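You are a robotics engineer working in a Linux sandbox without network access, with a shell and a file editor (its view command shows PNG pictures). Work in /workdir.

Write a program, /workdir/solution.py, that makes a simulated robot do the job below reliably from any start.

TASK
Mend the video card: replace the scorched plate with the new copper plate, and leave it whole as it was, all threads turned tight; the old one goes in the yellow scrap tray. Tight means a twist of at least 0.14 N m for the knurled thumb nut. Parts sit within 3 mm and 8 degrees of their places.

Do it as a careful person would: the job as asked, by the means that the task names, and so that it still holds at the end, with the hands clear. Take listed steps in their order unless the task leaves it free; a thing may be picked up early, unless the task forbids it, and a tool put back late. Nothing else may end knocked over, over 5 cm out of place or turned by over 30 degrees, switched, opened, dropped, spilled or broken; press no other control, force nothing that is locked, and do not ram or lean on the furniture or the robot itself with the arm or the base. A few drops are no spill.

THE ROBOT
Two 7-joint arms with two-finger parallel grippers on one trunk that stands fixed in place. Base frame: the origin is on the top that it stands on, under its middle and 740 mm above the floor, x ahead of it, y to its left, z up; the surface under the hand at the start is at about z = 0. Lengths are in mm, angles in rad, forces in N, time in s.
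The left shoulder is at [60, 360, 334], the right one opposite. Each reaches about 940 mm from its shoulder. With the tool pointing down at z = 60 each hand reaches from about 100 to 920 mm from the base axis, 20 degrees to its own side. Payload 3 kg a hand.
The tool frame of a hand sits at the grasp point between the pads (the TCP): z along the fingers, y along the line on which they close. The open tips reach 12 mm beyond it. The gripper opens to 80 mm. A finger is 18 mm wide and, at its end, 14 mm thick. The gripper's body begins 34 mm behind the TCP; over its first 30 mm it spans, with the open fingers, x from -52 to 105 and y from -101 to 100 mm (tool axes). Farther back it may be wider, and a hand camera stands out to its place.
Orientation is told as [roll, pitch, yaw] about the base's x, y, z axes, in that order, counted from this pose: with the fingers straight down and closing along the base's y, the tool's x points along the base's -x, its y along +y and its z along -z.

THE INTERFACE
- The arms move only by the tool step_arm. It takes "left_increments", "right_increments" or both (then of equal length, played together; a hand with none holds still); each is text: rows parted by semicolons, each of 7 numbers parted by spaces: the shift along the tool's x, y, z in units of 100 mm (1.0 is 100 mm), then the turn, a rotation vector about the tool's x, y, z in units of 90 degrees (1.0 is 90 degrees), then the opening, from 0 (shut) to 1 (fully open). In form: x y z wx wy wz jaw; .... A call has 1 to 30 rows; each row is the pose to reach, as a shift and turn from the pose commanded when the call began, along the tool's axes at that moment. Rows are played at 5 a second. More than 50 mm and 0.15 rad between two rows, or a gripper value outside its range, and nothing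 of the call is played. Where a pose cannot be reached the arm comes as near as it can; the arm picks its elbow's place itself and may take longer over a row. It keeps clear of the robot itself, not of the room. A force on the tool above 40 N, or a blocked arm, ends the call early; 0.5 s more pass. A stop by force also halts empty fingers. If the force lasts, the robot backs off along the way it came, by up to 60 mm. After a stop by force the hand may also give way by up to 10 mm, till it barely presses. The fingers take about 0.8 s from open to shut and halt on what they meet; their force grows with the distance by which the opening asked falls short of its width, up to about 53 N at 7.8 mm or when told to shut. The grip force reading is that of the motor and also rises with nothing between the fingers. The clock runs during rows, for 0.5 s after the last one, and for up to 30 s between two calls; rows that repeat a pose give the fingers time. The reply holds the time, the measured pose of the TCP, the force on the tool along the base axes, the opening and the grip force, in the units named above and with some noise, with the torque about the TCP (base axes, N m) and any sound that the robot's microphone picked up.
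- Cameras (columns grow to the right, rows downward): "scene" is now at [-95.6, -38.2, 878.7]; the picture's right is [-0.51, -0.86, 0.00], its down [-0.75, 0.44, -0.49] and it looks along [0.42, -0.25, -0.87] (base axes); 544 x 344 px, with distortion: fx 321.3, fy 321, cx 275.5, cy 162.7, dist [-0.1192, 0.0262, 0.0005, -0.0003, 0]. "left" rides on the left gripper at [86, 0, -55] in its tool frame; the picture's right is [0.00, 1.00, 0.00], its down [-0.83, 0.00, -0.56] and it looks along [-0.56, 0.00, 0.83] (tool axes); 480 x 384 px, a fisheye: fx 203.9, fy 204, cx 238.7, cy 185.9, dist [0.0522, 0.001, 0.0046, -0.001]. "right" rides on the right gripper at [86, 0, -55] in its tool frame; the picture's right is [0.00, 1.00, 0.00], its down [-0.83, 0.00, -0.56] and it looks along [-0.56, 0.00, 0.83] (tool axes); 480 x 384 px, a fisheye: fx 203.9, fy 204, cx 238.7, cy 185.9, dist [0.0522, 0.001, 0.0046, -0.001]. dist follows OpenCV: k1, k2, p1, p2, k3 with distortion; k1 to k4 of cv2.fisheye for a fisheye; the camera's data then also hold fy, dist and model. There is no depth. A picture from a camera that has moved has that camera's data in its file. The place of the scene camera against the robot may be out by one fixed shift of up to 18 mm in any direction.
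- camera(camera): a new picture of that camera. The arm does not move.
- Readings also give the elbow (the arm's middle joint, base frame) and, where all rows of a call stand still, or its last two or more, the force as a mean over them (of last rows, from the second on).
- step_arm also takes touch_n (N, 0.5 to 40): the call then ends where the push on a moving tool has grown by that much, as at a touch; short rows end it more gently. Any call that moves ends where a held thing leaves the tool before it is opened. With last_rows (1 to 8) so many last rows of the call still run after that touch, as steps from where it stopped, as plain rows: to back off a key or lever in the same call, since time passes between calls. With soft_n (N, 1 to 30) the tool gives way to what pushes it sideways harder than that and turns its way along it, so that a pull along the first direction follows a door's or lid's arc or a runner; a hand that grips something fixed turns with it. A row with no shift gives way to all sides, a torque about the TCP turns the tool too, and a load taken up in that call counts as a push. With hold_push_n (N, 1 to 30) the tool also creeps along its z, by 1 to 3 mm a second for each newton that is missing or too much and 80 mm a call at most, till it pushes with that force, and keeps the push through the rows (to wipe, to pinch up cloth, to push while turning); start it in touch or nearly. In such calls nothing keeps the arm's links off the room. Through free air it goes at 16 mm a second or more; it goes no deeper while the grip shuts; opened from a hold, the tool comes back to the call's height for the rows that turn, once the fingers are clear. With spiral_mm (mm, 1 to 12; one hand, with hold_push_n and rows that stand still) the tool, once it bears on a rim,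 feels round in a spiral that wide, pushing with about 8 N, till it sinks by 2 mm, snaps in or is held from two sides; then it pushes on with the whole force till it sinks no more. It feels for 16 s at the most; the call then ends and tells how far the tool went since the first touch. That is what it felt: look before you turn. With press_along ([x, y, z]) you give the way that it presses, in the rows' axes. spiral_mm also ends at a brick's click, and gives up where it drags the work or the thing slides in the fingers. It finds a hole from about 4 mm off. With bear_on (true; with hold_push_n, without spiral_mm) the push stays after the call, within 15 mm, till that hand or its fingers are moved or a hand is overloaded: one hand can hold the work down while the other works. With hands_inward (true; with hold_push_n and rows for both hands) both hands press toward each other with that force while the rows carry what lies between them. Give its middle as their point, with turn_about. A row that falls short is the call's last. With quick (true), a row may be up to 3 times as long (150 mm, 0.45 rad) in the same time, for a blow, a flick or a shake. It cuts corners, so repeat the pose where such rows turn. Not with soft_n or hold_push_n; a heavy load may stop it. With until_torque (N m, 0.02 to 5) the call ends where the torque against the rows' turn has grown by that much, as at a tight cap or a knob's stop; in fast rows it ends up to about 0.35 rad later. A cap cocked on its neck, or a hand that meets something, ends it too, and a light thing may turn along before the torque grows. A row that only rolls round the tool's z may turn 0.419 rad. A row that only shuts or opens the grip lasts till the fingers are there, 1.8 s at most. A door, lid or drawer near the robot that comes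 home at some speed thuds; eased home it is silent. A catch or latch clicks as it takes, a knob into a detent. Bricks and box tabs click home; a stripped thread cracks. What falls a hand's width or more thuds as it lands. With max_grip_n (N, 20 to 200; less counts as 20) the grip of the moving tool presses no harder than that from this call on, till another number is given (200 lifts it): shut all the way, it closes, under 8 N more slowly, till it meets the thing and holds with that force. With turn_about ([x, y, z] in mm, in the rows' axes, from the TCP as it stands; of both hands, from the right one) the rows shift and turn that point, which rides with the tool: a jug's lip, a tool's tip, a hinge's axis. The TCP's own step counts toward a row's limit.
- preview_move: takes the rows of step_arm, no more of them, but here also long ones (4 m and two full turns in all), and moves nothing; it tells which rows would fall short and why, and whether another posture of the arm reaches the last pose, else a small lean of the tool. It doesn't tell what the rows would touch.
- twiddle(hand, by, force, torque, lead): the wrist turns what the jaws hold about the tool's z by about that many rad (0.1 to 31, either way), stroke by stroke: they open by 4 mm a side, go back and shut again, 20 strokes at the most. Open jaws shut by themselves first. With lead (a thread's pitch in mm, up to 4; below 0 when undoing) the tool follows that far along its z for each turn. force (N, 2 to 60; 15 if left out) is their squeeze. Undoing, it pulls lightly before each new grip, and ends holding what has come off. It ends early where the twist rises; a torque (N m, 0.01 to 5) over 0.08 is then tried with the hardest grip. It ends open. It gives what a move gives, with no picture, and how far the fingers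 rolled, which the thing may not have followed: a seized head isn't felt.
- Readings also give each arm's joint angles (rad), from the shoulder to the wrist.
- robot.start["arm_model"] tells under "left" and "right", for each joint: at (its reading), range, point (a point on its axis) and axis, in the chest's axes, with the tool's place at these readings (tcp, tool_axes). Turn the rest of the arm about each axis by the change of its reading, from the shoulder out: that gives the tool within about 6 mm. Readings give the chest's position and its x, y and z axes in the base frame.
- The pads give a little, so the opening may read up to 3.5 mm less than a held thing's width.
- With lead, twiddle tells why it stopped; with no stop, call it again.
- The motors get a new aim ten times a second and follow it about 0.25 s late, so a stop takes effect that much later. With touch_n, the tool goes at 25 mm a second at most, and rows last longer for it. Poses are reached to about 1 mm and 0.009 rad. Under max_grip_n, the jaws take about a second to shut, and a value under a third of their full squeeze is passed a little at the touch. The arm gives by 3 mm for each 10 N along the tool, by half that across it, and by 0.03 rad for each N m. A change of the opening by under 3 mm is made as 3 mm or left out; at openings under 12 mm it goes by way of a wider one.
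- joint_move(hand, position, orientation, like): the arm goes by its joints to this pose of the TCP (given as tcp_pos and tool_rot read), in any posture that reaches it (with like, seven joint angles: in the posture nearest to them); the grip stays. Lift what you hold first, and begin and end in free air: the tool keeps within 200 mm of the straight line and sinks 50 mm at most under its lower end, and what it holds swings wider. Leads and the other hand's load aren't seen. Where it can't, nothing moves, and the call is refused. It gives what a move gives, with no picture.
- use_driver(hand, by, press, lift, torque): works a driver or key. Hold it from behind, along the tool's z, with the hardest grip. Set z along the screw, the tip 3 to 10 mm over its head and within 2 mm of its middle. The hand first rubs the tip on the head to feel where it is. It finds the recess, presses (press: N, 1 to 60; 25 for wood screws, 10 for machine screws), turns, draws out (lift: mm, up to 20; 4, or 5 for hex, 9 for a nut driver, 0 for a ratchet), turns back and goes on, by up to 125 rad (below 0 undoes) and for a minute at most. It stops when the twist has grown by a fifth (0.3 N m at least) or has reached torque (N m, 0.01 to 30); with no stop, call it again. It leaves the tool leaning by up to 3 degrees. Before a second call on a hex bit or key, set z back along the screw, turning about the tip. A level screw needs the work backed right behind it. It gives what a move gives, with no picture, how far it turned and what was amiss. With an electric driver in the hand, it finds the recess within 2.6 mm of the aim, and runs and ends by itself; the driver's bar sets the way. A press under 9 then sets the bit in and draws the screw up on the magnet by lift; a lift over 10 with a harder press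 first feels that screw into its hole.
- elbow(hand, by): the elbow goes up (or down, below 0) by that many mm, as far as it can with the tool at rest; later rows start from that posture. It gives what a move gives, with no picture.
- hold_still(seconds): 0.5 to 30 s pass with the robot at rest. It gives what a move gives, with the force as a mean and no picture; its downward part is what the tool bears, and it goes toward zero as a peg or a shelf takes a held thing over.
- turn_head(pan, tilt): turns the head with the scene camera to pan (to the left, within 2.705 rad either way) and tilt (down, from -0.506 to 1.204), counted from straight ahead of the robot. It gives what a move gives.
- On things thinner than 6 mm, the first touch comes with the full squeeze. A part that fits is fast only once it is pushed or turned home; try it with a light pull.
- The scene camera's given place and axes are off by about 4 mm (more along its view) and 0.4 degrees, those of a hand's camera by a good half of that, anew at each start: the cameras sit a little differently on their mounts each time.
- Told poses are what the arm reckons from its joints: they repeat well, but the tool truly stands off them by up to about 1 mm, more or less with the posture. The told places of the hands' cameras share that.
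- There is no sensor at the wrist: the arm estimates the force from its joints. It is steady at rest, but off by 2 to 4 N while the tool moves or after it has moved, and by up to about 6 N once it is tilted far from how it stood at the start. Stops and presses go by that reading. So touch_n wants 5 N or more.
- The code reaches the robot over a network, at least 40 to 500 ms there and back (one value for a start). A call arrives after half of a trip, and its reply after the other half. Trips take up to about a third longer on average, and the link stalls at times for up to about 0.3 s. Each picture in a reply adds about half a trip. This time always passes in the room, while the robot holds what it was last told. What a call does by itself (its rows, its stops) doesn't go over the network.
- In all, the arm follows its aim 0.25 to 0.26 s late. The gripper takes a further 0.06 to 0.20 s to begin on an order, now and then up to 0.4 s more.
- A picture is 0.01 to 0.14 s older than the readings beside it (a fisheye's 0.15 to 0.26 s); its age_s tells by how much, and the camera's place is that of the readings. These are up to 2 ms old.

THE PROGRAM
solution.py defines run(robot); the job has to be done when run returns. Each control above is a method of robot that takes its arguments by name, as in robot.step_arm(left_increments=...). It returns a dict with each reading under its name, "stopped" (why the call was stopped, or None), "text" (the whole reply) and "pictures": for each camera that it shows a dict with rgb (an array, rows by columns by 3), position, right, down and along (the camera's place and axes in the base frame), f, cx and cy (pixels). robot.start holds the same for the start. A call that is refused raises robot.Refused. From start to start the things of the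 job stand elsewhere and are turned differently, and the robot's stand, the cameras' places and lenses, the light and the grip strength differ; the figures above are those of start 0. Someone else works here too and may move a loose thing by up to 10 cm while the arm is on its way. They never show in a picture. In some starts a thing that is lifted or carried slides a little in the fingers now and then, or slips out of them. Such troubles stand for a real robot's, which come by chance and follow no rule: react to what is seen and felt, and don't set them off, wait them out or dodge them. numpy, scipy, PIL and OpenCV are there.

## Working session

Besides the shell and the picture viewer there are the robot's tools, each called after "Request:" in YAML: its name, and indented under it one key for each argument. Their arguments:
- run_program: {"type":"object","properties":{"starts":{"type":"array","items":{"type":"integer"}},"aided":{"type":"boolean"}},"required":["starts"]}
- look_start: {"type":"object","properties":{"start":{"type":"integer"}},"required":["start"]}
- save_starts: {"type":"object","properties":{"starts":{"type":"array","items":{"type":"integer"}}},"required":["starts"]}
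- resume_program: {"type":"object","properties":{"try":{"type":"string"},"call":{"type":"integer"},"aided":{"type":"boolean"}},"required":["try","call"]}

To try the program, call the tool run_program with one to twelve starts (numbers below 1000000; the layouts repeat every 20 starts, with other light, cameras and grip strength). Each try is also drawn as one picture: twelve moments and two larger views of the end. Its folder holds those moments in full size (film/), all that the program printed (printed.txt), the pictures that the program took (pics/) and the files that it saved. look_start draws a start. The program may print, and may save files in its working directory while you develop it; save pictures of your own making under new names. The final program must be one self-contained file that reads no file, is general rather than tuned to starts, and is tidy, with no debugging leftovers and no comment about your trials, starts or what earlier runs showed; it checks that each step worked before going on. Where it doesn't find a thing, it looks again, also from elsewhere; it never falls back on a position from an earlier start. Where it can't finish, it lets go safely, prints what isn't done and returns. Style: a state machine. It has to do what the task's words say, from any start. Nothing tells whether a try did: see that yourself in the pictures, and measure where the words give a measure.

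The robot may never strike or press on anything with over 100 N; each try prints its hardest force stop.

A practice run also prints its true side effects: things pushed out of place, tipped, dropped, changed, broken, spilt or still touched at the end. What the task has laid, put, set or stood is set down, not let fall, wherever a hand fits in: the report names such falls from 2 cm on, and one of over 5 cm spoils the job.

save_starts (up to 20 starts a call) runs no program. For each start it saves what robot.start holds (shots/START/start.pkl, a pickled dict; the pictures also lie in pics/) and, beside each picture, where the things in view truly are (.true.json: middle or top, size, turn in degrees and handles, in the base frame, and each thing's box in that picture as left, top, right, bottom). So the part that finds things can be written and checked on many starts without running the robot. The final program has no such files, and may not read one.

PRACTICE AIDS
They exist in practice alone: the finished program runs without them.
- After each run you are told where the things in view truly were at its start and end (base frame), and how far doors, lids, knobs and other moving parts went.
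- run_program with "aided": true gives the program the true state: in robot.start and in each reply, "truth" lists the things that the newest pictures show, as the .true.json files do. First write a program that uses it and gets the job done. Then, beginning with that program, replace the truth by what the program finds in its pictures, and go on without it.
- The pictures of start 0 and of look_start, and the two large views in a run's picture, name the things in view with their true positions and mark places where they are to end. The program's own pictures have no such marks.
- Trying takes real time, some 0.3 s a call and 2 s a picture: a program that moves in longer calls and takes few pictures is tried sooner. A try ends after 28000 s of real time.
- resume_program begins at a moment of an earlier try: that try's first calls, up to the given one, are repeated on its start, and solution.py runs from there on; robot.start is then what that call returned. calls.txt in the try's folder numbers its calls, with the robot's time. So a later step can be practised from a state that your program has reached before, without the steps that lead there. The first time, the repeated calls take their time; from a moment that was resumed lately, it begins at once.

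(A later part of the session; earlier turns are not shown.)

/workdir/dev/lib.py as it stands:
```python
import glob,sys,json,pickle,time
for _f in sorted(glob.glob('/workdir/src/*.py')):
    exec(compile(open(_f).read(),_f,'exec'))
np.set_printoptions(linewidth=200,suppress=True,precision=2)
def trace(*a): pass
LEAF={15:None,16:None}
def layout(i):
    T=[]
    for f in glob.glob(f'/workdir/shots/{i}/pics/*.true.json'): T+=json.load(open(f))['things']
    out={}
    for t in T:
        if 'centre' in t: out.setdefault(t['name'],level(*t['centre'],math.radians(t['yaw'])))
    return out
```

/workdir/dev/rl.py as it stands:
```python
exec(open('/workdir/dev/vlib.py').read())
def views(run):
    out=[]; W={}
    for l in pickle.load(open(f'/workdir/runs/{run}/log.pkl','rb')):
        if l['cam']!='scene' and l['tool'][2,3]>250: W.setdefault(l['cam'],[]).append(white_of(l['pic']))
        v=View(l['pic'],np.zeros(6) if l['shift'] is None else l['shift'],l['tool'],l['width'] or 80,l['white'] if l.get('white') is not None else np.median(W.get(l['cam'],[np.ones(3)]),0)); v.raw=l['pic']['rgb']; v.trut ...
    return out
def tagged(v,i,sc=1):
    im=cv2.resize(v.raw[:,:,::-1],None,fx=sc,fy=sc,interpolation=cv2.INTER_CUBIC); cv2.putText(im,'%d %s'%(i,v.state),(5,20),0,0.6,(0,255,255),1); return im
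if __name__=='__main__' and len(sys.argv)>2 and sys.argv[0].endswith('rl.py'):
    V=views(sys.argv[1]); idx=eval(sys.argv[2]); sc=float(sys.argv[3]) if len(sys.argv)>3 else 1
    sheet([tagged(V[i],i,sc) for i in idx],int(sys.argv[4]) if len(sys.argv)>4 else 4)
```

```bash
cd /workdir; cat runs/031_start66/printed.txt; sed -n 185,270p runs/031_start66/trace.txt | cut -c1-200; sed -n 650,726p runs/031_start66/trace.txt | cut -c1-200
```

```text
Trouble at "fit the copper plate": the arm found no way.
Trouble at "put things right after a trouble": the copper plate is not to be seen.
Trouble at "fit the copper plate": the copper plate is not where it was.
Trouble at "fit the copper plate": the arm found no way.
Trouble at "fit the copper plate": the arm found no way.
Not done: fit the copper plate; put the heat sink and the shroud back; put the thumb nuts back; turn the thumb nuts tight; check the card.
end t976 calls 537
  plans 52 3.6s [-0.98 -0.5   1.63  2.69 -2.45 -0.49  0.83] slack 9.0
   #150 t336 l joint_move  [318.3, 584.8, 109.2] [-0.049, -0.152, 0.983] F [-0.9, -2.1, 0.6] Mz -0.11 w 79.8 [-1.62  0.33  1.11  2.56  2.27 -0.41 -1.91] dev 0.02 
   #151 t338 l joint_move  [387.8, 616.4, 126.7] [-0.06, -0.377, 0.616] F [-1.0, -1.2, 0.7] Mz -0.17 w 79.8 [-1.64  0.28  1.18  2.58  1.82 -0.25 -1.78] dev 0.01 
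   #152 t339 l joint_move  [457.9, 597.1, 147.8] [-0.03, -0.492, 0.189] F [-0.7, -0.7, -0.8] Mz 0.02 w 79.8 [-1.66  0.24  1.26  2.62  1.32 -0.07 -1.61] dev 0.01 
   #153 t340 l joint_move  [500.1, 539.0, 158.2] [0.016, -0.473, -0.256] F [-0.7, -1.0, 0.3] Mz 0.02 w 79.8 [-1.7   0.2   1.35  2.64  0.84  0.09 -1.46] dev 0.01 
   #154 t342 l joint_move  [499.4, 473.7, 150.2] [0.026, -0.323, -0.663] F [-1.0, -0.7, 0.7] Mz 0.04 w 79.8 [-1.72  0.16  1.43  2.67  0.36  0.26 -1.31] dev 0.01 
   #155 t343 l joint_move  [464.8, 432.3, 130.6] [-0.012, -0.073, -1.03] F [-0.9, 0.4, 0.5] Mz -0.09 w 79.8 [-1.75  0.13  1.51  2.7  -0.13  0.42 -1.15] dev 0.02 
   #156 t345 l joint_move  [504.3, 366.1, 151.0] [0.267, 0.075, -1.252] F [-0.1, 1.1, -0.1] Mz -0.23 w 79.8 [-1.66  0.01  1.59  2.69 -0.64  0.26 -0.73] dev 0.07 
   #157 t346 l joint_move  [499.0, 262.3, 157.9] [0.442, 0.115, -1.527] F [-0.5, 0.1, -1.0] Mz -0.1 w 79.8 [-1.42 -0.14  1.55  2.7  -1.03  0.05 -0.38] dev 0.02 
   #158 t347 l joint_move  [433.1, 172.8, 142.2] [0.45, 0.105, -1.85] F [-1.0, -0.8, -0.9] Mz -0.01 w 79.8 [-1.28 -0.27  1.58  2.69 -1.51 -0.14  0.03] dev 0.02 
   #159 t349 l joint_move  [335.2, 149.3, 118.2] [0.286, 0.11, -2.138] F [0.6, -1.2, 0.6] Mz -0.02 w 79.8 [-1.13 -0.36  1.62  2.68 -2.02 -0.29  0.47] dev 0.04 
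   #160 t350 l joint_move  [257.5, 195.4, 114.8] [0.005, 0.199, -2.36] F [0.3, -0.2, -0.7] Mz -0.09 w 79.8 [-0.96 -0.52  1.61  2.71 -2.41 -0.5   0.78] dev 0.05 
   #162 t352 l rows5  [257.9, 195.2, 55.8] [-0.003, 0.204, -2.36] F [0.8, -0.2, 0.5] Mz -0.01 w 50.7 [-1.33 -0.5   1.99  2.71 -2.21 -0.32  0.59]  
   #163 picture 21 scorched [258.0, 194.0, 17.0] y-135.0 t0; tray [140.0, -95.0, 12.0] y-135.0 t0
  fit OLD_PLATE 1 [ 258.02  194.61   20.     -0.     -0.   -135.19] q0.77 moved [ 0.52  0.37  0.   -0.    0.    0.09]
   #164 t353 l rows1  [257.9, 195.1, 43.2] [-0.004, 0.204, -2.362] F [0.7, -0.6, 0.2] Mz 0.02 w 50.7 [-1.42 -0.5   2.08  2.72 -2.17 -0.27  0.54]  
   #165 t354 l rows5 {'touch_n': 7} [257.7, 195.3, 28.9] [-0.003, 0.204, -2.36] F [1.1, -0.3, 1.3] Mz -0.05 w 50.7 [-1.55 -0.48  2.2   2.72 -2.12 -0.21  0.48]  
   #166 t356 l rows3 {'max_grip_n': 200} [257.9, 195.0, 28.9] [0.002, 0.199, -2.362] F [1.0, -0.3, 0.9] Mz -0.09 w 38.9 [-1.57 -0.47  2.22  2.72 -2.11 -0.2   0.46]  
   #167 t358 l rows6 {'touch_n': 14, 'max_grip_n': 200} [257.8, 194.9, 53.2] [0.0, 0.199, -2.362] F [-0.5, 0.2, -0.7] Mz -0.14 w 38.9 [-1.35 -0.5   2.    2.72 -2.18 -0.31  0.55]  
   #168 picture 22 scorched [258.0, 195.0, 41.0] y-135.0 t0; tray [140.0, -95.0, 12.0] y-135.0 t0
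  fit OLD_PLATE 1 [ 258.44  195.07   45.04    0.01    0.03 -135.28] q1.00 moved [-0.25  0.32  0.74 -0.02  0.01  0.05]
  slide 0.79 [ -1.44   0.     8.79   0.   168.6    0.  ]
  plans 5 0.4s [-1.35 -0.5   2.    2.72 -2.18 -0.31  0.55] slack 9.0
   #170 t364 l rows23  [136.5, -91.3, 52.8] [0.0, 0.201, 2.357] F [-0.5, -0.6, 0.1] Mz -0.01 w 38.9 [-1.17 -0.67  2.46  2.08 -2.44 -0.44  0.02]  
   #171 picture 23 scorched [136.0, -92.0, 41.0] y135.0 t0; tray [140.0, -95.0, 12.0] y-135.0 t0
  fit TRAY 1 [139.82 -93.31  24.    -0.    -0.    44.68] q0.96 moved [ 0.56 -3.43  0.   -0.   -0.   -0.09]
   #172 t365 l rows5 {'touch_n': 6} [136.4, -91.4, 29.4] [0.0, 0.201, 2.357] F [-0.4, -1.1, 0.5] Mz 0.0 w 38.9 [-1.22 -0.7   2.51  2.08 -2.4  -0.4  -0.02]  
   #173 t367 l rows11 {'touch_n': 6} [136.4, -91.1, 18.7] [0.0, 0.201, 2.357] F [0.4, -0.9, 1.0] Mz -0.1 w 38.9 [-1.24 -0.72  2.54  2.07 -2.38 -0.38 -0.04]  stopped in row 6 (left hand): the force on 
   #174 t368 l rows3  [136.4, -91.1, 18.6] [0.0, 0.199, 2.357] F [0.5, -0.9, 1.2] Mz -0.1 w 51.0 [-1.24 -0.72  2.54  2.07 -2.38 -0.38 -0.04]  
   #175 t371 l rows12  [136.6, -91.3, 114.9] [0.0, 0.199, 2.357] F [-0.9, 0.0, 0.3] Mz -0.05 w 51.0 [-1.01 -0.58  2.29  2.08 -2.52 -0.56  0.1 ]  
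   #176 picture 24 scorched [136.0, -92.0, 7.0] y135.0 t0; tray [140.0, -95.0, 12.0] y-135.0 t0
  fit OLD_PLATE 1 [136.84 -90.59  10.    -0.14   0.06 134.88] q1.00 moved [ 0.4  -0.68  0.   -0.    0.   -0.17]
== FIT_NEW_PLATE copper plate left t371
  plans 0 0.1s
  plans 0 0.1s
PRINT Trouble at "fit the copper plate": the arm found no way.
== RECOVER copper plate left t371
   #177 t373 l rows3  [136.6, -91.3, 114.8] [0.0, 0.199, 2.357] F [-0.9, 0.0, 0.3] Mz -0.06 w 61.9 [-1.01 -0.58  2.29  2.08 -2.52 -0.56  0.1 ]  
  plans 177 0.1s [ 0.6  -0.27  0.72  2.87 -2.77 -0.51 -0.81] slack 5.5
   #178 t375 l joint_move  [158.6, -41.5, 133.3] [-0.021, 0.292, 2.428] F [-0.8, -0.4, 0.4] Mz -0.09 w 61.9 [-0.73 -0.53  1.95  2.31 -2.44 -0.47  0.01] dev 0.04 
   #179 t376 l joint_move  [167.3, 17.0, 139.1] [-0.002, 0.338, 2.52] F [-0.7, -2.0, 1.4] Mz 0.0 w 61.9 [-0.47 -0.42  1.69  2.52 -2.5  -0.35  0.08] dev 0.07 
   #180 t377 l joint_move  [158.5, 83.6, 125.2] [0.023, 0.32, 2.622] F [-0.8, -0.4, 0.8] Mz 0.01 w 61.9 [-0.19 -0.37  1.35  2.76 -2.37 -0.27 -0.06] dev 0.03 
   #181 t379 l joint_move  [110.5, 122.1, 140.6] [-0.057, 0.168, 1.979] F [0.0, -0.2, 0.6] Mz -0.01 w 61.9 [ 0.21 -0.32  1.03  2.82 -2.57 -0.39 -0.44] dev 0.02 
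   #182 t380 l joint_move  [76.3, 175.2, 149.7] [-0.002, 0.0, 1.355] F [-0.1, -0.8, 1.0] Mz -0.19 w 61.9 [ 0.58 -0.28  0.74  2.87 -2.76 -0.51 -0.82] dev 0.02 
   #184 t382 l rows3  [76.3, 175.1, 149.7] [-0.002, -0.002, 1.356] F [-0.4, -1.0, 1.0] Mz -0.21 w 80.1 [ 0.58 -0.28  0.74  2.87 -2.76 -0.51 -0.82]  
   #185 picture 25 copper [77.0, 213.0, 16.0] y-127.0 t0
   #186 t389 l joint_move  [91.9, 130.9, 149.4] [-0.044, 0.11, 1.452] F [-1.4, -0.5, 1.5] Mz -0.04 w 80.1 [ 0.53 -0.24  0.75  2.81 -2.73 -0.42 -0.78] dev 0.04 
   #187 t391 l joint_move  [114.5, 132.1, 157.6] [-0.117, -0.024, 0.185] F [0.0, -0.5, 0.9] Mz -0.06 w 80.1 [ 0.49 -0.25  0.71  2.79 -2.76 -0.45 -2.09] dev 0.02 
   #188 t394 l joint_move  [137.6, 135.3, 165.7] [-0.003, -0.126, -1.084] F [-0.5, 0.0, 1.2] Mz -0.08 w 80.1 [ 0.43 -0.27  0.68  2.78 -2.77 -0.47 -3.45] dev 0.03 
   #189 t395 l joint_move  [76.0, 175.0, 149.9] [0.003, -0.001, -1.344] F [0.3, -0.6, 0.8] Mz -0.03 w 80.1 [ 0.58 -0.28  0.74  2.87 -2.76 -0.51 -3.52] dev 0.00 
   #190 t396 l rows3  [76.0, 175.0, 149.9] [0.002, 0.0, -1.342] F [0.4, -0.5, 0.8] Mz -0.03 w 80.1 [ 0.58 -0.28  0.74  2.87 -2.76 -0.51 -3.52]  
   #191 picture 26 copper [77.0, 213.0, 16.0] y-127.0 t0
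   #192 t405 l joint_move  [213.8, 33.5, 265.5] [0.089, -0.604, -0.935] F [-0.8, -1.2, 0.3] Mz 0.02 w 80.1 [ 0.32 -0.52  0.74  2.61 -2.67 -0.36 -3.35] dev 0.04 
   #193 t407 l joint_move  [186.7, 46.3, 234.7] [-0.485, -0.197, 0.384] F [-0.6, -1.5, 1.2] Mz 0.01 w 80.1 [ 0.36 -0.48  0.75  2.66 -2.64 -0.37 -2.09] dev 0.01 
   #194 t410 l joint_move  [158.9, 63.2, 207.6] [-0.285, 0.326, 1.531] F [-0.7, -1.4, 0.8] Mz 0.03 w 80.1 [ 0.38 -0.45  0.79  2.71 -2.62 -0.38 -0.84] dev 0.03 
   #195 t412 l joint_move  [132.4, 83.2, 182.9] [0.194, 0.283, 2.843] F [-1.4, -1.2, 1.5] Mz 0.01 w 80.1 [ 0.39 -0.42  0.82  2.77 -2.58 -0.39  0.4 ] dev 0.08 
   #196 t415 l joint_move  [105.9, 106.9, 162.1] [0.242, -0.073, -2.244] F [0.4, 0.1, 1.8] Mz -0.08 w 80.1 [ 0.42 -0.38  0.85  2.81 -2.57 -0.39  1.67] dev 0.11 
   #197 t416 l joint_move  [76.2, 175.4, 150.2] [0.002, -0.004, -2.224] F [0.5, -1.2, 1.3] Mz 0.0 w 80.1 [ 0.45 -0.33  0.82  2.89 -2.65 -0.53  1.74] dev 0.14 
   #198 t417 l rows3  [76.2, 175.3, 149.8] [0.002, -0.002, -2.225] F [-0.1, -1.0, 0.8] Mz 0.01 w 80.1 [ 0.45 -0.33  0.83  2.89 -2.65 -0.53  1.74]  
   #199 picture 27 copper [77.0, 213.0, 16.0] y-127.0 t0
  fit NEW_PLATE 3 [ 77.3  214.02  19.    -0.     0.    52.91] q0.96 moved [-0.2  -1.66  0.    0.    0.   -0.06]
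  fit NEW_PLATE 3 [ 77.31 214.01  19.08  -0.     0.    52.92] q0.96 moved [-0.2  -1.67  0.08  0.    0.   -0.05]
  fit NEW_PLATE 3 [ 77.34 214.04  19.04  -0.04   0.66  52.94] q0.96 moved [-0.16 -1.68  0.04  0.24  0.59 -0.02]
  fit NEW_PLATE 3 [ 77.3  214.02  19.    -0.     0.    52.91] q0.96 moved [-0.2  -1.66  0.    0.    0.   -0.06]
  fit NEW_PLATE 3 [ 77.31 214.01  19.08  -0.     0.    52.92] q0.96 moved [-0.2  -1.67  0.08  0.    0.   -0.05]
  fit NEW_PLATE 3 [ 77.34 214.04  19.04  -0.04   0.66  52.94] q0.96 moved [-0.16 -1.68  0.04  0.24  0.59 -0.02]
  fit NEW_PLATE 3 [ 77.28 214.03  18.    -0.     0.    52.89] q0.94 moved [-0.18 -1.64  0.   -0.    0.    0.75]
  fit NEW_PLATE 3 [ 77.31 214.01  19.08  -0.     0.    52.93] q0.96 moved [-0.17 -1.68  1.08  0.    0.    0.79]
  fit NEW_PLATE 3 [ 77.34 214.04  19.04  -0.05   0.65  52.94] q0.95 moved [-0.13 -1.68  1.04  0.23  0.59  0.81]
  fit NEW_PLATE 3 [ 88.9  205.12  18.     0.     0.    52.02] q0.52 moved [ 0.29 12.27  0.    0.    0.   14.77]
  fit NEW_PLATE 3 [ 88.98 205.12  19.18  -0.     0.    52.5 ] q0.54 moved [ 0.35 12.22  1.18 -0.    0.   15.26]
  fit NEW_PLATE 3 [ 88.87 205.12  23.34   4.72  -9.55  52.61] q0.43 moved [  0.27  12.28   5.34   1.37 -10.22  15.48]
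  fit NEW_PLATE 3 [ 77.3  214.02  19.    -0.     0.    52.95] q0.97 moved [-0.18 -1.66  0.    0.    0.    0.81]
  fit NEW_PLATE 3 [ 77.31 214.01  19.07  -0.     0.    52.93] q0.96 moved [-0.17 -1.67  0.07  0.    0.    0.79]
  fit NEW_PLATE 3 [ 77.34 214.04  19.04  -0.04   0.65  52.95] q0.95 moved [-0.13 -1.68  0.04  0.24  0.58  0.81]
  fit NEW_PLATE 3 [ 99.43 198.51  19.     0.     0.    59.59] q0.00 moved [ 0. -0.  0.  0.  0. -0.]
  fit NEW_PLATE 3 [ 90.12 204.52  19.16  -0.    -0.    54.05] q0.47 moved [ 0.47 11.06  0.16 -0.   -0.   -5.54]
  fit NEW_PLATE 3 [ 89.11 205.08  19.09  -0.15   0.77  52.55] q0.49 moved [ 0.44 12.22  0.09  0.25  0.72 -7.04]
  fit NEW_PLATE 3 [ 75.42 211.77   6.     0.     0.    52.81] q0.35 moved [-3.1  -1.56  0.    0.    0.    0.67]
  fit NEW_PLATE 3 [ 77.31 214.01  19.08  -0.     0.    52.92] q0.96 moved [-0.17 -1.67 13.08  0.    0.    0.78]
  fit NEW_PLATE 3 [ 77.32 214.03  19.05  -0.15   0.65  52.94] q0.97 moved [-0.15 -1.68 13.05  0.14  0.63  0.8 ]
  plans 124 0.1s [ 0.75 -1.33  0.61  2.89  0.59  1.54 -1.33] slack 22.0
   #200 t430 l joint_move  [49.4, 73.9, 156.9] [0.253, -0.154, -2.37] F [-0.6, -0.7, 1.8] Mz -0.04 w 80.1 [ 0.54 -0.33  0.89  2.79 -2.42 -0.34  1.57] dev 0.06 
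   #201 t431 l joint_move  [99.5, 8.9, 173.2] [0.392, -0.304, -2.103] F [-1.4, -0.8, 1.5] Mz 0.11 w 80.1 [ 0.48 -0.3   0.79  2.78 -2.08 -0.17  1.38] dev 0.12 
   #202 t433 l joint_move  [201.2, -8.5, 192.8] [0.487, -0.337, -1.77] F [-0.9, -1.3, 1.0] Mz 0.01 w 80.1 [ 0.43 -0.31  0.64  2.84 -1.48  0.    0.89] dev 0.02 
   #203 t434 l joint_move  [303.2, 40.2, 198.9] [0.469, -0.267, -1.388] F [-1.4, -1.1, 0.3] Mz 0.01 w 80.1 [ 0.38 -0.32  0.51  2.88 -0.96  0.17  0.5 ] dev 0.01 
  fit NEW_PLATE 2 [ 83.49 228.63   6.    -0.    -0.    53.42] q0.24 moved [-16.7    0.71  -0.    -0.    -0.     8.72]
  fit NEW_PLATE 2 [ 83.98 222.63  19.13  -0.    -0.    53.36] q0.41 moved [-20.57  -3.9   13.13  -0.    -0.     8.67]
  fit NEW_PLATE 2 [ 84.18 223.05  18.77  -0.57   2.58  53.93] q0.42 moved [-20.13  -3.75  12.77   0.44   2.51   9.24]
  fit NEW_PLATE 2 [ 90.85 207.83   6.     0.    -0.    48.85] q0.40 moved [-1.46  9.43  0.    0.   -0.   -3.28]
  fit NEW_PLATE 2 [ 90.66 204.6   17.58   0.     0.    52.59] q0.61 moved [-4.13  7.59 11.58  0.   -0.    0.45]
  fit NEW_PLATE 2 [ 90.76 204.47  15.61  13.58   5.22  53.1 ] q0.59 moved [-4.18  7.44  9.61 13.97 -1.23  1.23]
== FIT_NEW_PLATE copper plate left t696
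  plans 81 2.4s [ 0.43 -0.53  1.24  2.96  0.5   0.96 -1.17] slack 6.0
   #372 t702 l joint_move  [116.4, 86.9, 176.1] [0.248, 0.122, 2.84] F [-0.8, 0.2, 1.2] Mz -0.02 w 80.1 [ 0.49 -0.3   0.62  2.79 -2.46 -0.42  0.19] dev 0.03 
   #373 t703 l joint_move  [135.6, 3.6, 181.8] [0.482, 0.134, -2.979] F [-0.6, -0.5, 0.4] Mz -0.02 w 80.1 [ 0.5  -0.26  0.62  2.79 -1.96 -0.17  0.14] dev 0.04 
   #374 t705 l joint_move  [188.4, -26.2, 183.5] [0.546, 0.103, -2.466] F [-0.5, -1.7, 0.0] Mz 0.03 w 80.1 [ 0.56 -0.23  0.58  2.81 -1.38  0.1   0.02] dev 0.01 
   #375 t706 l joint_move  [230.4, 2.0, 164.0] [0.429, 0.115, -1.972] F [0.1, -0.8, 0.0] Mz -0.01 w 80.1 [ 0.59 -0.19  0.58  2.81 -0.85  0.36 -0.05] dev 0.01 
   #376 t708 l joint_move  [219.8, 60.1, 133.3] [0.185, 0.222, -1.548] F [0.8, -0.9, 0.5] Mz -0.08 w 80.1 [ 0.62 -0.16  0.56  2.82 -0.3   0.61 -0.14] dev 0.02 
   #377 t709 l joint_move  [153.6, 93.6, 136.2] [0.005, 0.37, -1.929] F [-0.2, 0.6, -0.2] Mz -0.09 w 80.1 [ 0.54 -0.34  0.88  2.89  0.08  0.78 -0.64] dev 0.03 
   #378 t711 l joint_move  [104.0, 149.3, 114.5] [-0.267, 0.408, -2.322] F [0.3, 0.6, -0.1] Mz -0.05 w 80.1 [ 0.46 -0.5   1.2   2.97  0.45  0.94 -1.14] dev 0.05 
   #380 t713 l rows8  [92.2, 202.8, 51.6] [-0.265, 0.412, -2.314] F [0.2, -0.2, -0.9] Mz -0.05 w 51.0 [ 0.24 -0.76  1.81  3.03  1.11  0.96 -1.47]  
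   #381 picture 58 copper [77.0, 213.0, 16.0] y-127.0 t0
  fit NEW_PLATE 1 [ 88.78 203.03  15.73  13.59   5.19  53.32] q0.37 moved [-2.34  0.74 -0.    0.    0.    0.23]
PRINT Trouble at "fit the copper plate": the copper plate is not where it was.
== RECOVER copper plate left t713
   #382 t714 l rows3  [92.2, 202.8, 51.6] [-0.267, 0.411, -2.314] F [0.1, -0.2, -1.0] Mz -0.06 w 61.9 [ 0.24 -0.76  1.81  3.03  1.11  0.96 -1.47]  
   #383 t716 l rows4  [98.1, 175.6, 114.9] [-0.267, 0.411, -2.314] F [0.6, 0.3, -1.6] Mz -0.12 w 61.9 [ 0.39 -1.15  1.54  2.98  1.02  1.39 -1.55]  
  plans 140 0.1s [-0.66  0.28  2.25  2.84  2.69 -0.53 -2.45] slack 1.0
   #384 t747 l joint_move  [67.8, 133.8, 186.7] [-0.115, 0.349, -2.386] F [0.1, -0.3, 0.2] Mz -0.1 w 61.9 [ 0.73 -1.03  1.13  2.96  0.69  1.29 -1.32] dev 0.06 
   #385 t748 l joint_move  [48.3, 112.2, 252.3] [0.0, 0.255, -2.435] F [0.0, 0.0, 0.2] Mz -0.04 w 61.9 [ 1.   -1.03  0.79  2.92  0.46  1.28 -1.19] dev 0.00 
   #386 t750 l joint_move  [46.3, 97.2, 300.9] [0.075, 0.161, -2.47] F [0.0, -0.5, 0.1] Mz -0.21 w 61.9 [ 1.31 -0.97  0.41  2.9   0.17  1.22 -0.99] dev 0.01 
   #387 t751 l joint_move  [57.0, 79.8, 321.7] [0.105, 0.073, -2.487] F [-0.2, -0.1, 1.7] Mz -0.1 w 61.9 [ 1.59 -0.92  0.06  2.87 -0.08  1.16 -0.83] dev 0.02 
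   #388 t752 l joint_move  [71.4, 55.2, 310.8] [0.099, 0.023, -2.489] F [0.2, -1.0, 2.1] Mz -0.07 w 61.9 [ 1.87 -0.85 -0.28  2.85 -0.34  1.09 -0.67] dev 0.04 
   #389 t754 l joint_move  [176.5, 69.8, 252.0] [0.012, 0.036, -1.221] F [-0.4, -1.0, 1.1] Mz -0.18 w 61.9 [ 1.61 -0.68 -0.45  2.86 -0.35  0.98  0.25] dev 0.05 
   #390 t756 l joint_move  [272.3, 136.0, 192.7] [0.084, 0.101, 0.077] F [0.0, 0.0, 0.3] Mz -0.01 w 61.9 [ 1.22 -0.48 -0.48  2.89 -0.26  0.83  1.06] dev 0.01 
   #391 t758 l joint_move  [333.0, 244.8, 137.0] [0.213, -0.024, 1.394] F [0.3, 0.9, 1.2] Mz -0.12 w 61.9 [ 0.84 -0.27 -0.5   2.9  -0.18  0.7   1.91] dev 0.07 
   #392 t760 l joint_move  [368.9, 166.2, 178.5] [-0.105, -0.239, 0.791] F [0.1, 0.2, -0.2] Mz -0.11 w 61.9 [ 0.81 -0.3  -0.26  2.88 -0.65  0.48  1.9 ] dev 0.08 
   #393 t761 l joint_move  [332.7, 63.5, 220.4] [-0.229, -0.503, 0.145] F [-0.6, -1.4, 0.6] Mz -0.01 w 61.9 [ 0.82 -0.34 -0.07  2.86 -1.16  0.27  1.91] dev 0.04 
   #394 t762 l joint_move  [233.7, -1.2, 234.7] [-0.085, -0.683, -0.648] F [-0.1, -0.6, 0.9] Mz 0.03 w 61.9 [ 0.86 -0.36  0.1   2.84 -1.66  0.08  1.93] dev 0.02 
   #395 t764 l joint_move  [129.1, 7.9, 217.9] [0.204, -0.595, -1.51] F [-0.7, -1.4, 1.3] Mz 0.13 w 61.9 [ 0.84 -0.4   0.32  2.83 -2.1  -0.13  1.87] dev 0.06 
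   #396 t765 l joint_move  [81.4, 71.6, 196.6] [0.323, -0.242, -2.192] F [-0.6, -1.3, 1.0] Mz 0.06 w 61.9 [ 0.73 -0.45  0.6   2.81 -2.51 -0.36  1.77] dev 0.17 
   #397 t767 l joint_move  [50.9, 165.0, 149.7] [0.003, 0.0, -2.316] F [0.6, -0.9, 0.2] Mz -0.13 w 61.9 [ 0.44 -0.35  0.96  2.87 -2.57 -0.55  1.7 ] dev 0.30 
   #398 t769 l joint_move  [98.8, 118.0, 136.4] [0.131, 0.101, -2.983] F [-0.4, 0.0, 1.3] Mz -0.04 w 61.9 [ 0.13 -0.35  1.16  2.81 -2.5  -0.41  0.85] dev 0.02 
   #399 t771 l joint_move  [159.3, 83.3, 125.7] [0.023, 0.321, 2.625] F [-0.6, -0.6, 1.4] Mz 0.08 w 61.9 [-0.19 -0.39  1.34  2.77 -2.33 -0.27 -0.09] dev 0.06 
   #400 t773 l joint_move  [149.2, -21.5, 140.5] [0.25, 0.414, 2.871] F [0.4, 0.1, 1.0] Mz -0.07 w 61.9 [-0.27 -0.37  1.49  2.68 -1.84 -0.17 -0.29] dev 0.02 
   #401 t774 l joint_move  [158.3, -103.9, 171.3] [0.431, 0.424, -3.133] F [-1.0, -1.6, 1.3] Mz 0.03 w 61.9 [-0.33 -0.33  1.6   2.61 -1.3  -0.04 -0.56] dev 0.01 
   #402 t776 l joint_move  [176.1, -157.1, 201.3] [0.515, 0.349, -2.878] F [-1.1, -1.9, 1.2] Mz 0.09 w 61.9 [-0.41 -0.31  1.73  2.53 -0.75  0.07 -0.82] dev 0.02 
   #403 t777 l joint_move  [184.6, -184.5, 218.4] [0.503, 0.192, -2.672] F [-0.3, -1.0, 0.0] Mz 0.04 w 61.9 [-0.49 -0.3   1.86  2.46 -0.24  0.17 -1.05] dev 0.01 
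   #404 t779 l joint_move  [181.4, -184.3, 233.9] [0.536, -0.133, -2.52] F [-0.9, -0.9, 0.9] Mz -0.03 w 61.9 [-0.52 -0.17  1.94  2.51  0.27  0.04 -1.28] dev 0.05 
   #405 t780 l joint_move  [198.2, -156.6, 238.6] [0.522, -0.367, -2.293] F [0.1, -1.3, 1.8] Mz -0.02 w 61.9 [-0.54 -0.05  2.    2.57  0.79 -0.09 -1.53] dev 0.08 
   #406 t782 l joint_move  [207.1, -96.7, 222.6] [0.419, -0.468, -1.997] F [-1.0, -0.3, 1.4] Mz 0.05 w 61.9 [-0.59  0.06  2.1   2.61  1.41 -0.22 -1.86] dev 0.01 
   #407 t783 l joint_move  [180.6, -15.5, 193.9] [0.222, -0.419, -1.667] F [-0.7, -1.5, 0.9] Mz 0.09 w 61.9 [-0.52  0.21  2.09  2.67  1.89 -0.38 -2.07] dev 0.09 
   #408 t785 l joint_move  [108.5, 70.9, 179.6] [-0.002, -0.234, -1.423] F [-0.2, -1.1, 1.8] Mz -0.01 w 61.9 [-0.56  0.34  2.2   2.72  2.42 -0.5  -2.3 ] dev 0.11 
   #409 t786 l joint_move  [90.9, 164.8, 149.6] [-0.003, -0.003, -1.316] F [0.1, -0.6, 0.6] Mz -0.04 w 61.9 [-0.55  0.34  2.18  2.86  2.59 -0.55 -2.32] dev 0.13 
   #411 t787 l rows3  [90.8, 164.7, 150.1] [-0.003, -0.002, -1.316] F [-0.3, -0.3, 0.4] Mz -0.04 w 80.1 [-0.55  0.34  2.18  2.86  2.59 -0.55 -2.32]  
   #412 picture 59 copper [77.0, 213.0, 16.0] y-127.0 t0
  fit NEW_PLATE 1 [ 77.95 213.67  19.52  13.51   5.33  52.11] q0.83 moved [-0.22 16.24  0.    0.   -0.   -0.99]
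  fit NEW_PLATE 1 [ 86.73 206.97  17.78  13.54   5.29  52.48] q0.55 moved [-0.36  5.1   0.98 -0.    0.   -0.62]
  fit NEW_PLATE 1 [ 77.29 214.27  19.59  -0.42  -0.02  52.8 ] q1.00 moved [ -0.13  17.12  -0.15 -14.34   1.47  -0.58]
  fit NEW_PLATE 1 [ 85.8  207.72  15.61  -0.     0.    53.37] q0.56 moved [-0.37  5.91  0.    0.    0.    0.17]
  fit NEW_PLATE 1 [ 84.97 208.41  19.22  -0.     0.    53.2 ] q0.53 moved [-0.32  6.99  3.62  0.    0.   -0.01]
  fit NEW_PLATE 1 [ 85.77 207.93  17.94  -1.38   6.    53.21] q0.54 moved [-0.22  6.07  2.34  1.4   5.77  0.06]
  fit NEW_PLATE 1 [ 77.39 214.03  16.    -0.     0.    52.89] q1.00 moved [-0.37 -0.25  0.   -0.    0.    0.75]
  fit NEW_PLATE 1 [ 77.32 214.18  19.33  -0.    -0.    52.87] q1.00 moved [-0.3  -0.1   3.33 -0.    0.    0.73]
  fit NEW_PLATE 1 [ 77.3  214.2   19.29  -0.53  -0.05  52.88] q1.00 moved [-0.29 -0.07  3.29 -0.48  0.19  0.74]
  fit NEW_PLATE 1 [ 77.35 214.06  18.    -0.     0.    52.88] q1.00 moved [-0.38 -0.2   0.   -0.    0.    0.74]
  fit NEW_PLATE 1 [ 77.32 214.18  19.34  -0.    -0.    52.87] q1.00 moved [-0.3  -0.1   1.34 -0.    0.    0.73]
  fit NEW_PLATE 1 [ 77.3  214.2   19.31  -0.51  -0.05  52.87] q1.00 moved [-0.29 -0.07  1.31 -0.47  0.17  0.73]
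  fit NEW_PLATE 1 [ 77.32 214.14  19.    -0.    -0.    52.87] q1.00 moved [-0.32 -0.13  0.   -0.    0.    0.73]
  fit NEW_PLATE 1 [ 77.31 214.18  19.34  -0.    -0.    52.88] q1.00 moved [-0.3  -0.09  0.34 -0.    0.    0.74]
  fit NEW_PLATE 1 [ 77.3  214.2   19.31  -0.51  -0.09  52.88] q1.00 moved [-0.29 -0.07  0.31 -0.48  0.14  0.75]
  fit NEW_PLATE 1 [ 77.46 213.97   6.    -0.    -0.    52.84] q0.67 moved [ 2.25  1.71  0.   -0.    0.    0.7 ]
  fit NEW_PLATE 1 [ 77.32 214.18  19.34  -0.    -0.    52.87] q1.00 moved [ 2.33  1.95 13.34 -0.    0.    0.73]
  fit NEW_PLATE 1 [ 77.3  214.2   19.27  -0.54  -0.04  52.88] q1.00 moved [ 2.34  1.97 13.27 -0.49  0.2   0.74]
  fit NEW_PLATE 1 [ 86.96 226.19   6.    -0.    -0.    51.4 ] q0.48 moved [-10.91   0.55   0.    -0.     0.    -0.74]
  fit NEW_PLATE 1 [ 86.17 225.67  19.23  -0.     0.    51.92] q0.62 moved [-11.81   0.85  13.23  -0.     0.    -0.22]
  fit NEW_PLATE 1 [ 86.22 225.73  18.83  -1.89   2.43  51.72] q0.62 moved [-11.73   0.85  12.83  -0.61   2.91  -0.41]
== FIT_NEW_PLATE copper plate left t787
  plans 0 0.1s
  plans 0 0.1s
PRINT Trouble at "fit the copper plate": the arm found no way.
== RECOVER copper plate left t787
```

```bash
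cd /workdir; python3 dev/rl.py 031_start66 "[0,1,2,3,24,25,26,27]" 1 4; cat shots/6/pics/*scene*.true.json 2>/dev/null | head -c 3000; ls shots/6 shots/6/*
```

```text
{"time_s": 0.0, "things": [{"name": "copper plate", "centre": [77.0, 213.0, 16.0], "size": [40.0, 40.0, 6.0], "yaw": -127.0, "tilt": 0, "foot_top_z": [13.0, 19.0], "box": [184, 214, 204, 235]}, {"name": "wide heat sink", "centre": [258.0, 194.0, 30.0], "size": [188.0, 58.0, 20.0], "yaw": -135.0, "tilt": 0, "foot_top_z": [20.0, 40.0], "box": [182, 152, 228, 185]}, {"name": "card fan", "centre": [281.0, 218.0, 42.0], "size": [52.0, 52.0, 12.0], "yaw": -135.0, "tilt": 0, "foot_top_z": [36.0, 48.0], "box": [188, 145, 203, 158]}, {"name": "card fan", "centre": [235.0, 171.0, 42.0], "size": [52.0, 52.0, 12.0], "yaw": -135.0, "tilt": 0, "foot_top_z": [36.0, 48.0], "box": [203, 159, 218, 173]}, {"name": "fan shroud", "centre": [258.0, 194.0, 37.0], "size": [188.0, 58.0, 29.0], "yaw": -135.0, "tilt": 0, "foot_top_z": [23.0, 52.0], "box": [178, 134, 230, 187]}, {"name": "knurled thumb nut", "centre": [319.0, 255.0, 64.0], "size": [20.0, 20.0, 24.0], "yaw": -135.0, "tilt": 0, "foot_top_z": [52.0, 76.0], "box": [178, 132, 186, 142]}, {"name": "knurled thumb nut", "centre": [197.0, 134.0, 64.0], "size": [20.0, 20.0, 24.0], "yaw": -135.0, "tilt": 0, "foot_top_z": [52.0, 76.0], "box": [218, 172, 227, 181]}, {"name": "yellow scrap tray", "top": [140.0, -95.0, 4.0], "size": [98.0, 98.0], "yaw": 45.0}, {"name": "video card leaflet", "centre": [465.0, 48.0, 133.0], "size": [420.0, 193.0, 265.0], "yaw": -136.0, "tilt": 0, "foot_top_z": [0.0, 265.0], "box": [192, -3, 330, 167]}, {"name": "green keycap", "centre": [583.0, 533.0, 6.0], "size": [18.0, 18.0, 12.0], "yaw": -49.0, "tilt": 0, "foot_top_z": [0.0, 13.0], "box": [113,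 75, 121, 83]}, {"name": "red keycap", "centre": [618.0, 498.0, 6.0], "size": [18.0, 18.0, 12.0], "yaw": -139.0, "tilt": 0, "foot_top_z": [0.0, 13.0], "box": [125, 67, 133, 74]}, {"name": "purple keycap", "centre": [620.0, 574.0, 6.0], "size": [18.0, 18.0, 12.0], "yaw": -135.0, "tilt": 0, "foot_top_z": [0.0, 13.0], "box": [104, 67, 112, 75]}, {"name": "orange keycap", "centre": [657.0, 534.0, 6.0], "size": [18.0, 18.0, 12.0], "yaw": -49.0, "tilt": 0, "foot_top_z": [0.0, 13.0], "box": [117, 59, 125, 66]}, {"name": "white keycap", "centre": [659.0, 462.0, 6.0], "size": [18.0, 18.0, 12.0], "yaw": -128.0, "tilt": 0, "foot_top_z": [0.0, 13.0], "box": [137, 57, 144, 65]}, {"name": "black keycap", "centre": [659.0, 606.0, 6.0], "size": [18.0, 18.0, 12.0], "yaw": -140.0, "tilt": 0, "foot_top_z": [0.0, 13.0], "box": [99, 60, 106, 66]}, {"name": "yellow keycap", "centre": [694.0, 495.0, 6.0], "size": [18.0, 18.0, 12.0], "yaw": -129.0, "tilt": 0, "foot_top_z": [0.0, 13.0], "box": [130, 50, 137, 58]}]}shots/6/start.pkl

shots/6:
pics
start.pkl

shots/6/pics:
000_left.json
000_left.png
000_left.true.json
000_right.json
000_right.png
000_right.true.json
000_scene.json
000_scene.png
000_scene.true.json
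```

View /workdir/tmp/m.png

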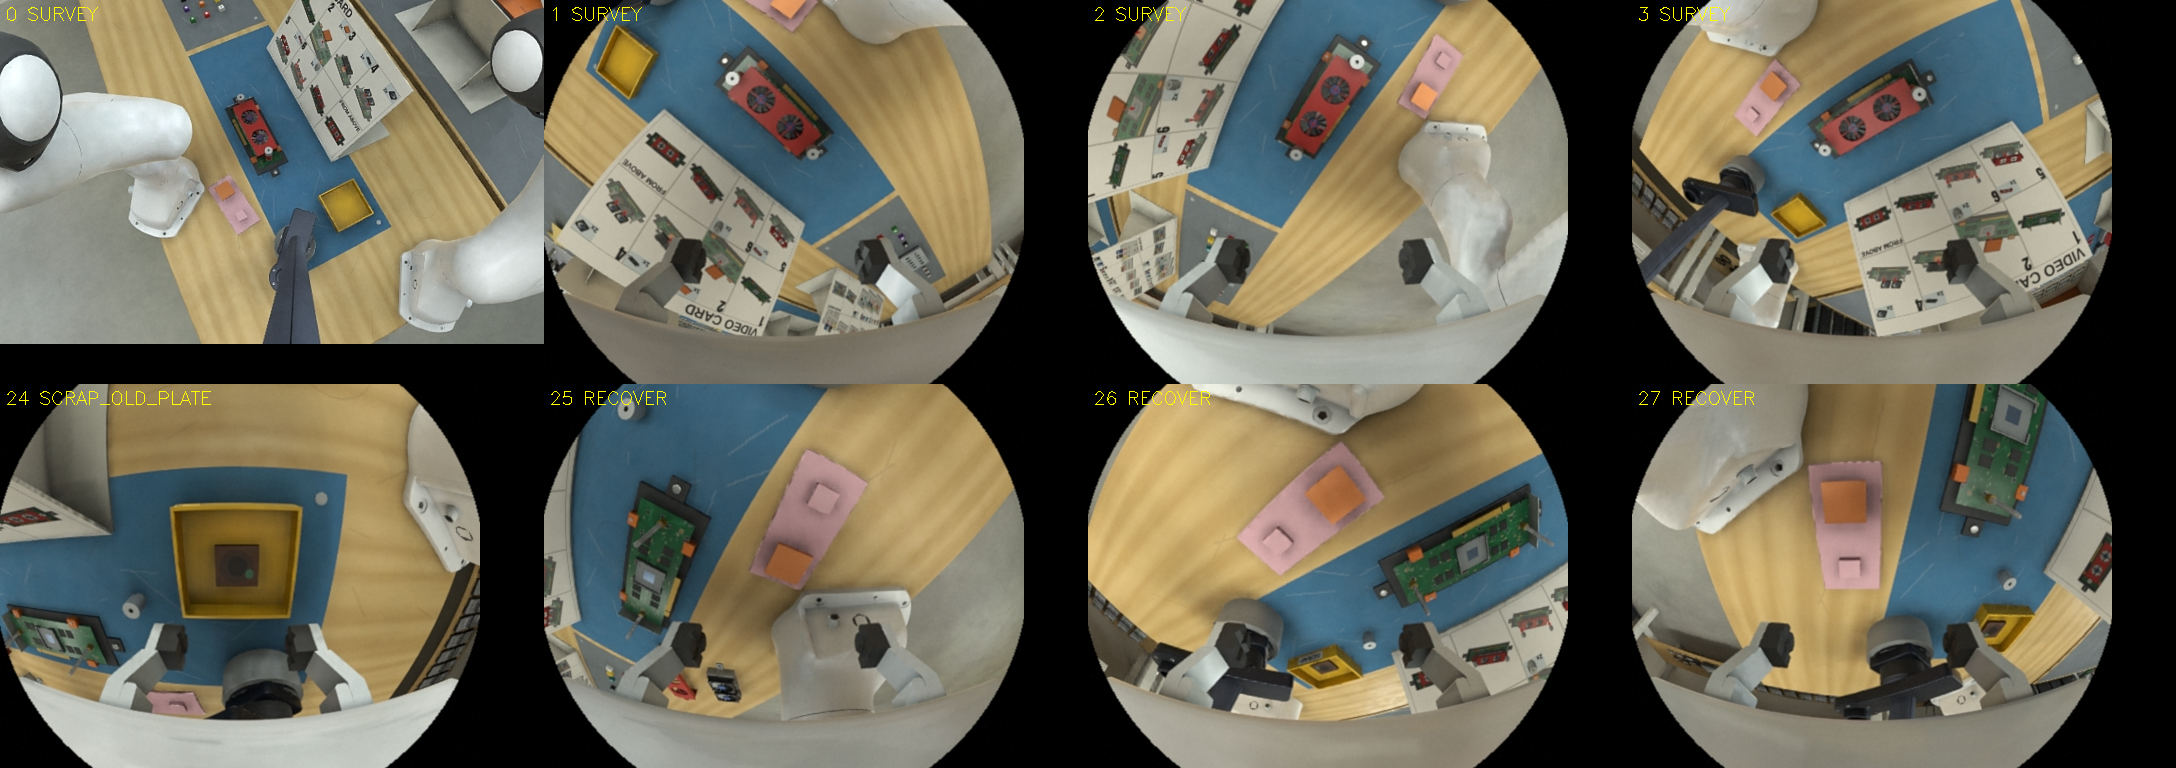

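```bash
cd /workdir; cat dev/k1.py; cat dev/top.py | head -30; cat dev/vlib.py | head -40; sed -n 1,30p dev/t12.py
```

```text
"""Which grips can stand at the fixed places of each layout."""
exec(open("/workdir/dev/why.py").read().split("if __name__")[0])
import re
def best(R,hand,tool):
    hs=R.hand_slack([tool])[0]
    if hs<=0:
        T=fixed_terms(R,carry(tool,BALL_CENTRE[HAND_BALLS]),BALL_RADIUS[HAND_BALLS]); n=min(T,key=lambda n:T[n].min()); return 'hand:%s %.0f'%(n,hs)
    P=postures_at(hand,tool)
    if not len(P): return 'no posture'
    s=R.slack(hand,P)
    if s.max()<=0: return 'stand:'+worst(R,hand,P[s.argmax()])
    return 'stand %.0f '%s.max()+why(R,hand,way_up(hand,tool)[::-1])[:44]
for a in sys.argv[1].split(','):
    i=int(a.rstrip('lr')); job,card=make(i,{'l':'left','r':'right'}.get(a[-1])); job.survey(); R=job.room; hand=job.arm.hand
    for name in sys.argv[2].split(','):
        part=getattr(job,name); low=dict(R.low)
        for n in ['first nut','second nut','shroud']+(['heat sink'] if 'plate' in name else [])+[part.name]: R.low.pop(n,None)
        print(i,hand,name,part.place[:3,3].round(),'yaw %.0f'%np.degrees(yaw_of(part.place)),'r %.0f'%norm(part.place[:2,3]-COLUMNS[int(hand=='left')]))
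        for (c,g),k in zip(part.kind.grips,itertools.product(part.kind.holds,np.degrees(part.kind.same_looks()).round())):
            t=part.place@g
            b=best(R,hand,t)
            if job.hand.clears_rim(t) and not re.match(r'hand:\S+ -[1-9][0-9]',b): print('   ',k[0],int(k[1]),b)
        R.low=low
exec(open("/workdir/dev/dry.py").read())
def P(p): p=np.asarray(p); return np.stack([330-p[...,1]*0.4, 270-p[...,0]*0.4],-1).round().astype(np.int32)
def poly(im,m,l,w,col,fill=False):
    pts=P(carry(m,[(-l/2,-w/2,0),(l/2,-w/2,0),(l/2,w/2,0),(-l/2,w/2,0)]))
    cv2.fillPoly(im,[pts],col) if fill else cv2.polylines(im,[pts],True,col,1,cv2.LINE_AA)
def top(i):
    room,card,L=room_for(i); im=np.full((420,660,3),255,np.uint8)
    poly(im,card@level(25,60),670,270,(255,220,180),True)
    for y in (-360,360):
        poly(im,level(10,y),210,190,(90,90,90)); cv2.circle(im,tuple(P((60,y)).tolist()),int(94*.4),(0,0,0),1)
    cv2.circle(im,tuple(P((0,0)).tolist()),20,(0,0,0),-1); poly(im,level(-16,0),178,54,(0,0,0))
    poly(im,card,216,84,(0,120,0),True); poly(im,card,160,58,(0,0,220),True)
    poly(im,card@level(288,121),104,104,(0,200,230),True); poly(im,at_height(L['copper plate'],0),40,40,(0,100,200),True)
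    poly(im,L['copper plate']@level(39,0),150,70,(200,100,255))
    f=inv(room.tall[0].to_box)
    for z in (-150,150): cv2.line(im,*[tuple(P(carry(f,(x,-10,z))).tolist()) for x in (-210,210)],(160,0,160),2 if z<0 else 1)
    cv2.putText(im,str(i),(10,25),0,0.8,(0,0,0),2); return im
if __name__=='__main__' and sys.argv[0].endswith('top.py'):
    sheet([top(i) for i in eval(sys.argv[1])],3)
exec(open('/workdir/dev/lib.py').read())
def mount():
    s=pickle.load(open('/workdir/shots/0/start.pkl','rb'))
    t=pose(s['right_tcp_pos'],Rotation.from_euler('xyz',s['right_tool_rot']).as_rotvec())@FINGERS_DOWN
    return inv(t)@View(s['pictures']['right']).told
MOUNT=mount()
def load(run,width=80):
    out=[]
    for l in pickle.load(open(f'/workdir/runs/{run}/log.pkl','rb')):
        p=l[2]['pictures'][l[1]]; v=View(p,width=width)
        if l[1]!='scene': v.tool=v.told@inv(MOUNT)
        v.tag=l[0]; v.raw=p['rgb']; tr=l[2].get('truth'); v.truth=tr if tr is None or isinstance(tr,list) else tr['things']
        out.append(v)
    return out
def draw(v,kind,place,sc=2,col=(0,255,0),im=None):
    if im is None: im=cv2.resize(v.raw[:,:,::-1],None,fx=sc,fy=sc,interpolation=cv2.INTER_CUBIC)
    pts,_=outline_seen(kind,place,v)
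    for p in v.project(carry(place,pts)): cv2.circle(im,tuple(np.round(((p+0.5)*sc-0.5)*8).astype(int)),8,col,-1,cv2.LINE_AA,3)
    return im
def sheet(ims,cols,path='/workdir/tmp/m.png'):
    h=max(a.shape[0] for a in ims); w=max(a.shape[1] for a in ims)
    ims=[cv2.copyMakeBorder(a,0,h-a.shape[0],0,w-a.shape[1],0) for a in ims]
    while len(ims)%cols: ims.append(ims[0]*0)
    cv2.imwrite(path,np.vstack([np.hstack(ims[i:i+cols]) for i in range(0,len(ims),cols)]))
def rep(m): return np.r_[m[:3,3],np.degrees(turn_of(m))].round(2)
exec(open('/workdir/dev/vlib.py').read())
def room_for(i):
    L=layout(i); card=at_height(L['fan shroud'],0); room=Room()
    room.joints={'left':REST.copy(),'right':REST.copy()}; room.work=card[:2,3]; room.low.update(card_solids(card))
    tr=L.get('video card leaflet')
    edge=at_height(tr@level(0,-96.5),0) if tr is not None else card@{15:level(-5,180),16:level(-115,235,0,-0.04)}[i]
    room.tall=leaflet_solids(edge)
    return room,card,L
if __name__=='__main__':
  for i in (13,17,18,11,0,15,16,19):
    room,card,L=room_for(i); rng=np.random.default_rng(1)
    P=[]
    for z,us in ((375,(0,)),(117,(-86,0,86,288))):
        for u in us:
            q=np.concatenate([postures_at('right',card@level(u,121 if u>200 else 20*(z>300),z,yaw)@FINGERS_DOWN) for yaw in np.arange(0,6.28,0.5)])
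            q=q[room.slack('right',q,True)>5]
            if len(q): P+=list(q[rng.integers(len(q),size=2)])
    out=[]
    for k in range(14):
        a,b=rng.choice(len(P),2,replace=False); t0=time.time()
        for seed in range(3):
            r=room.route('right',P[a],P[b],seed)
            if r is not None: break
        out.append('%s(%d,%.1fs)'%('X' if r is None else len(r),seed,time.time()-t0))
        if r is None: print('   ',P[a],P[b])
    print(i,len(P),*out)
```

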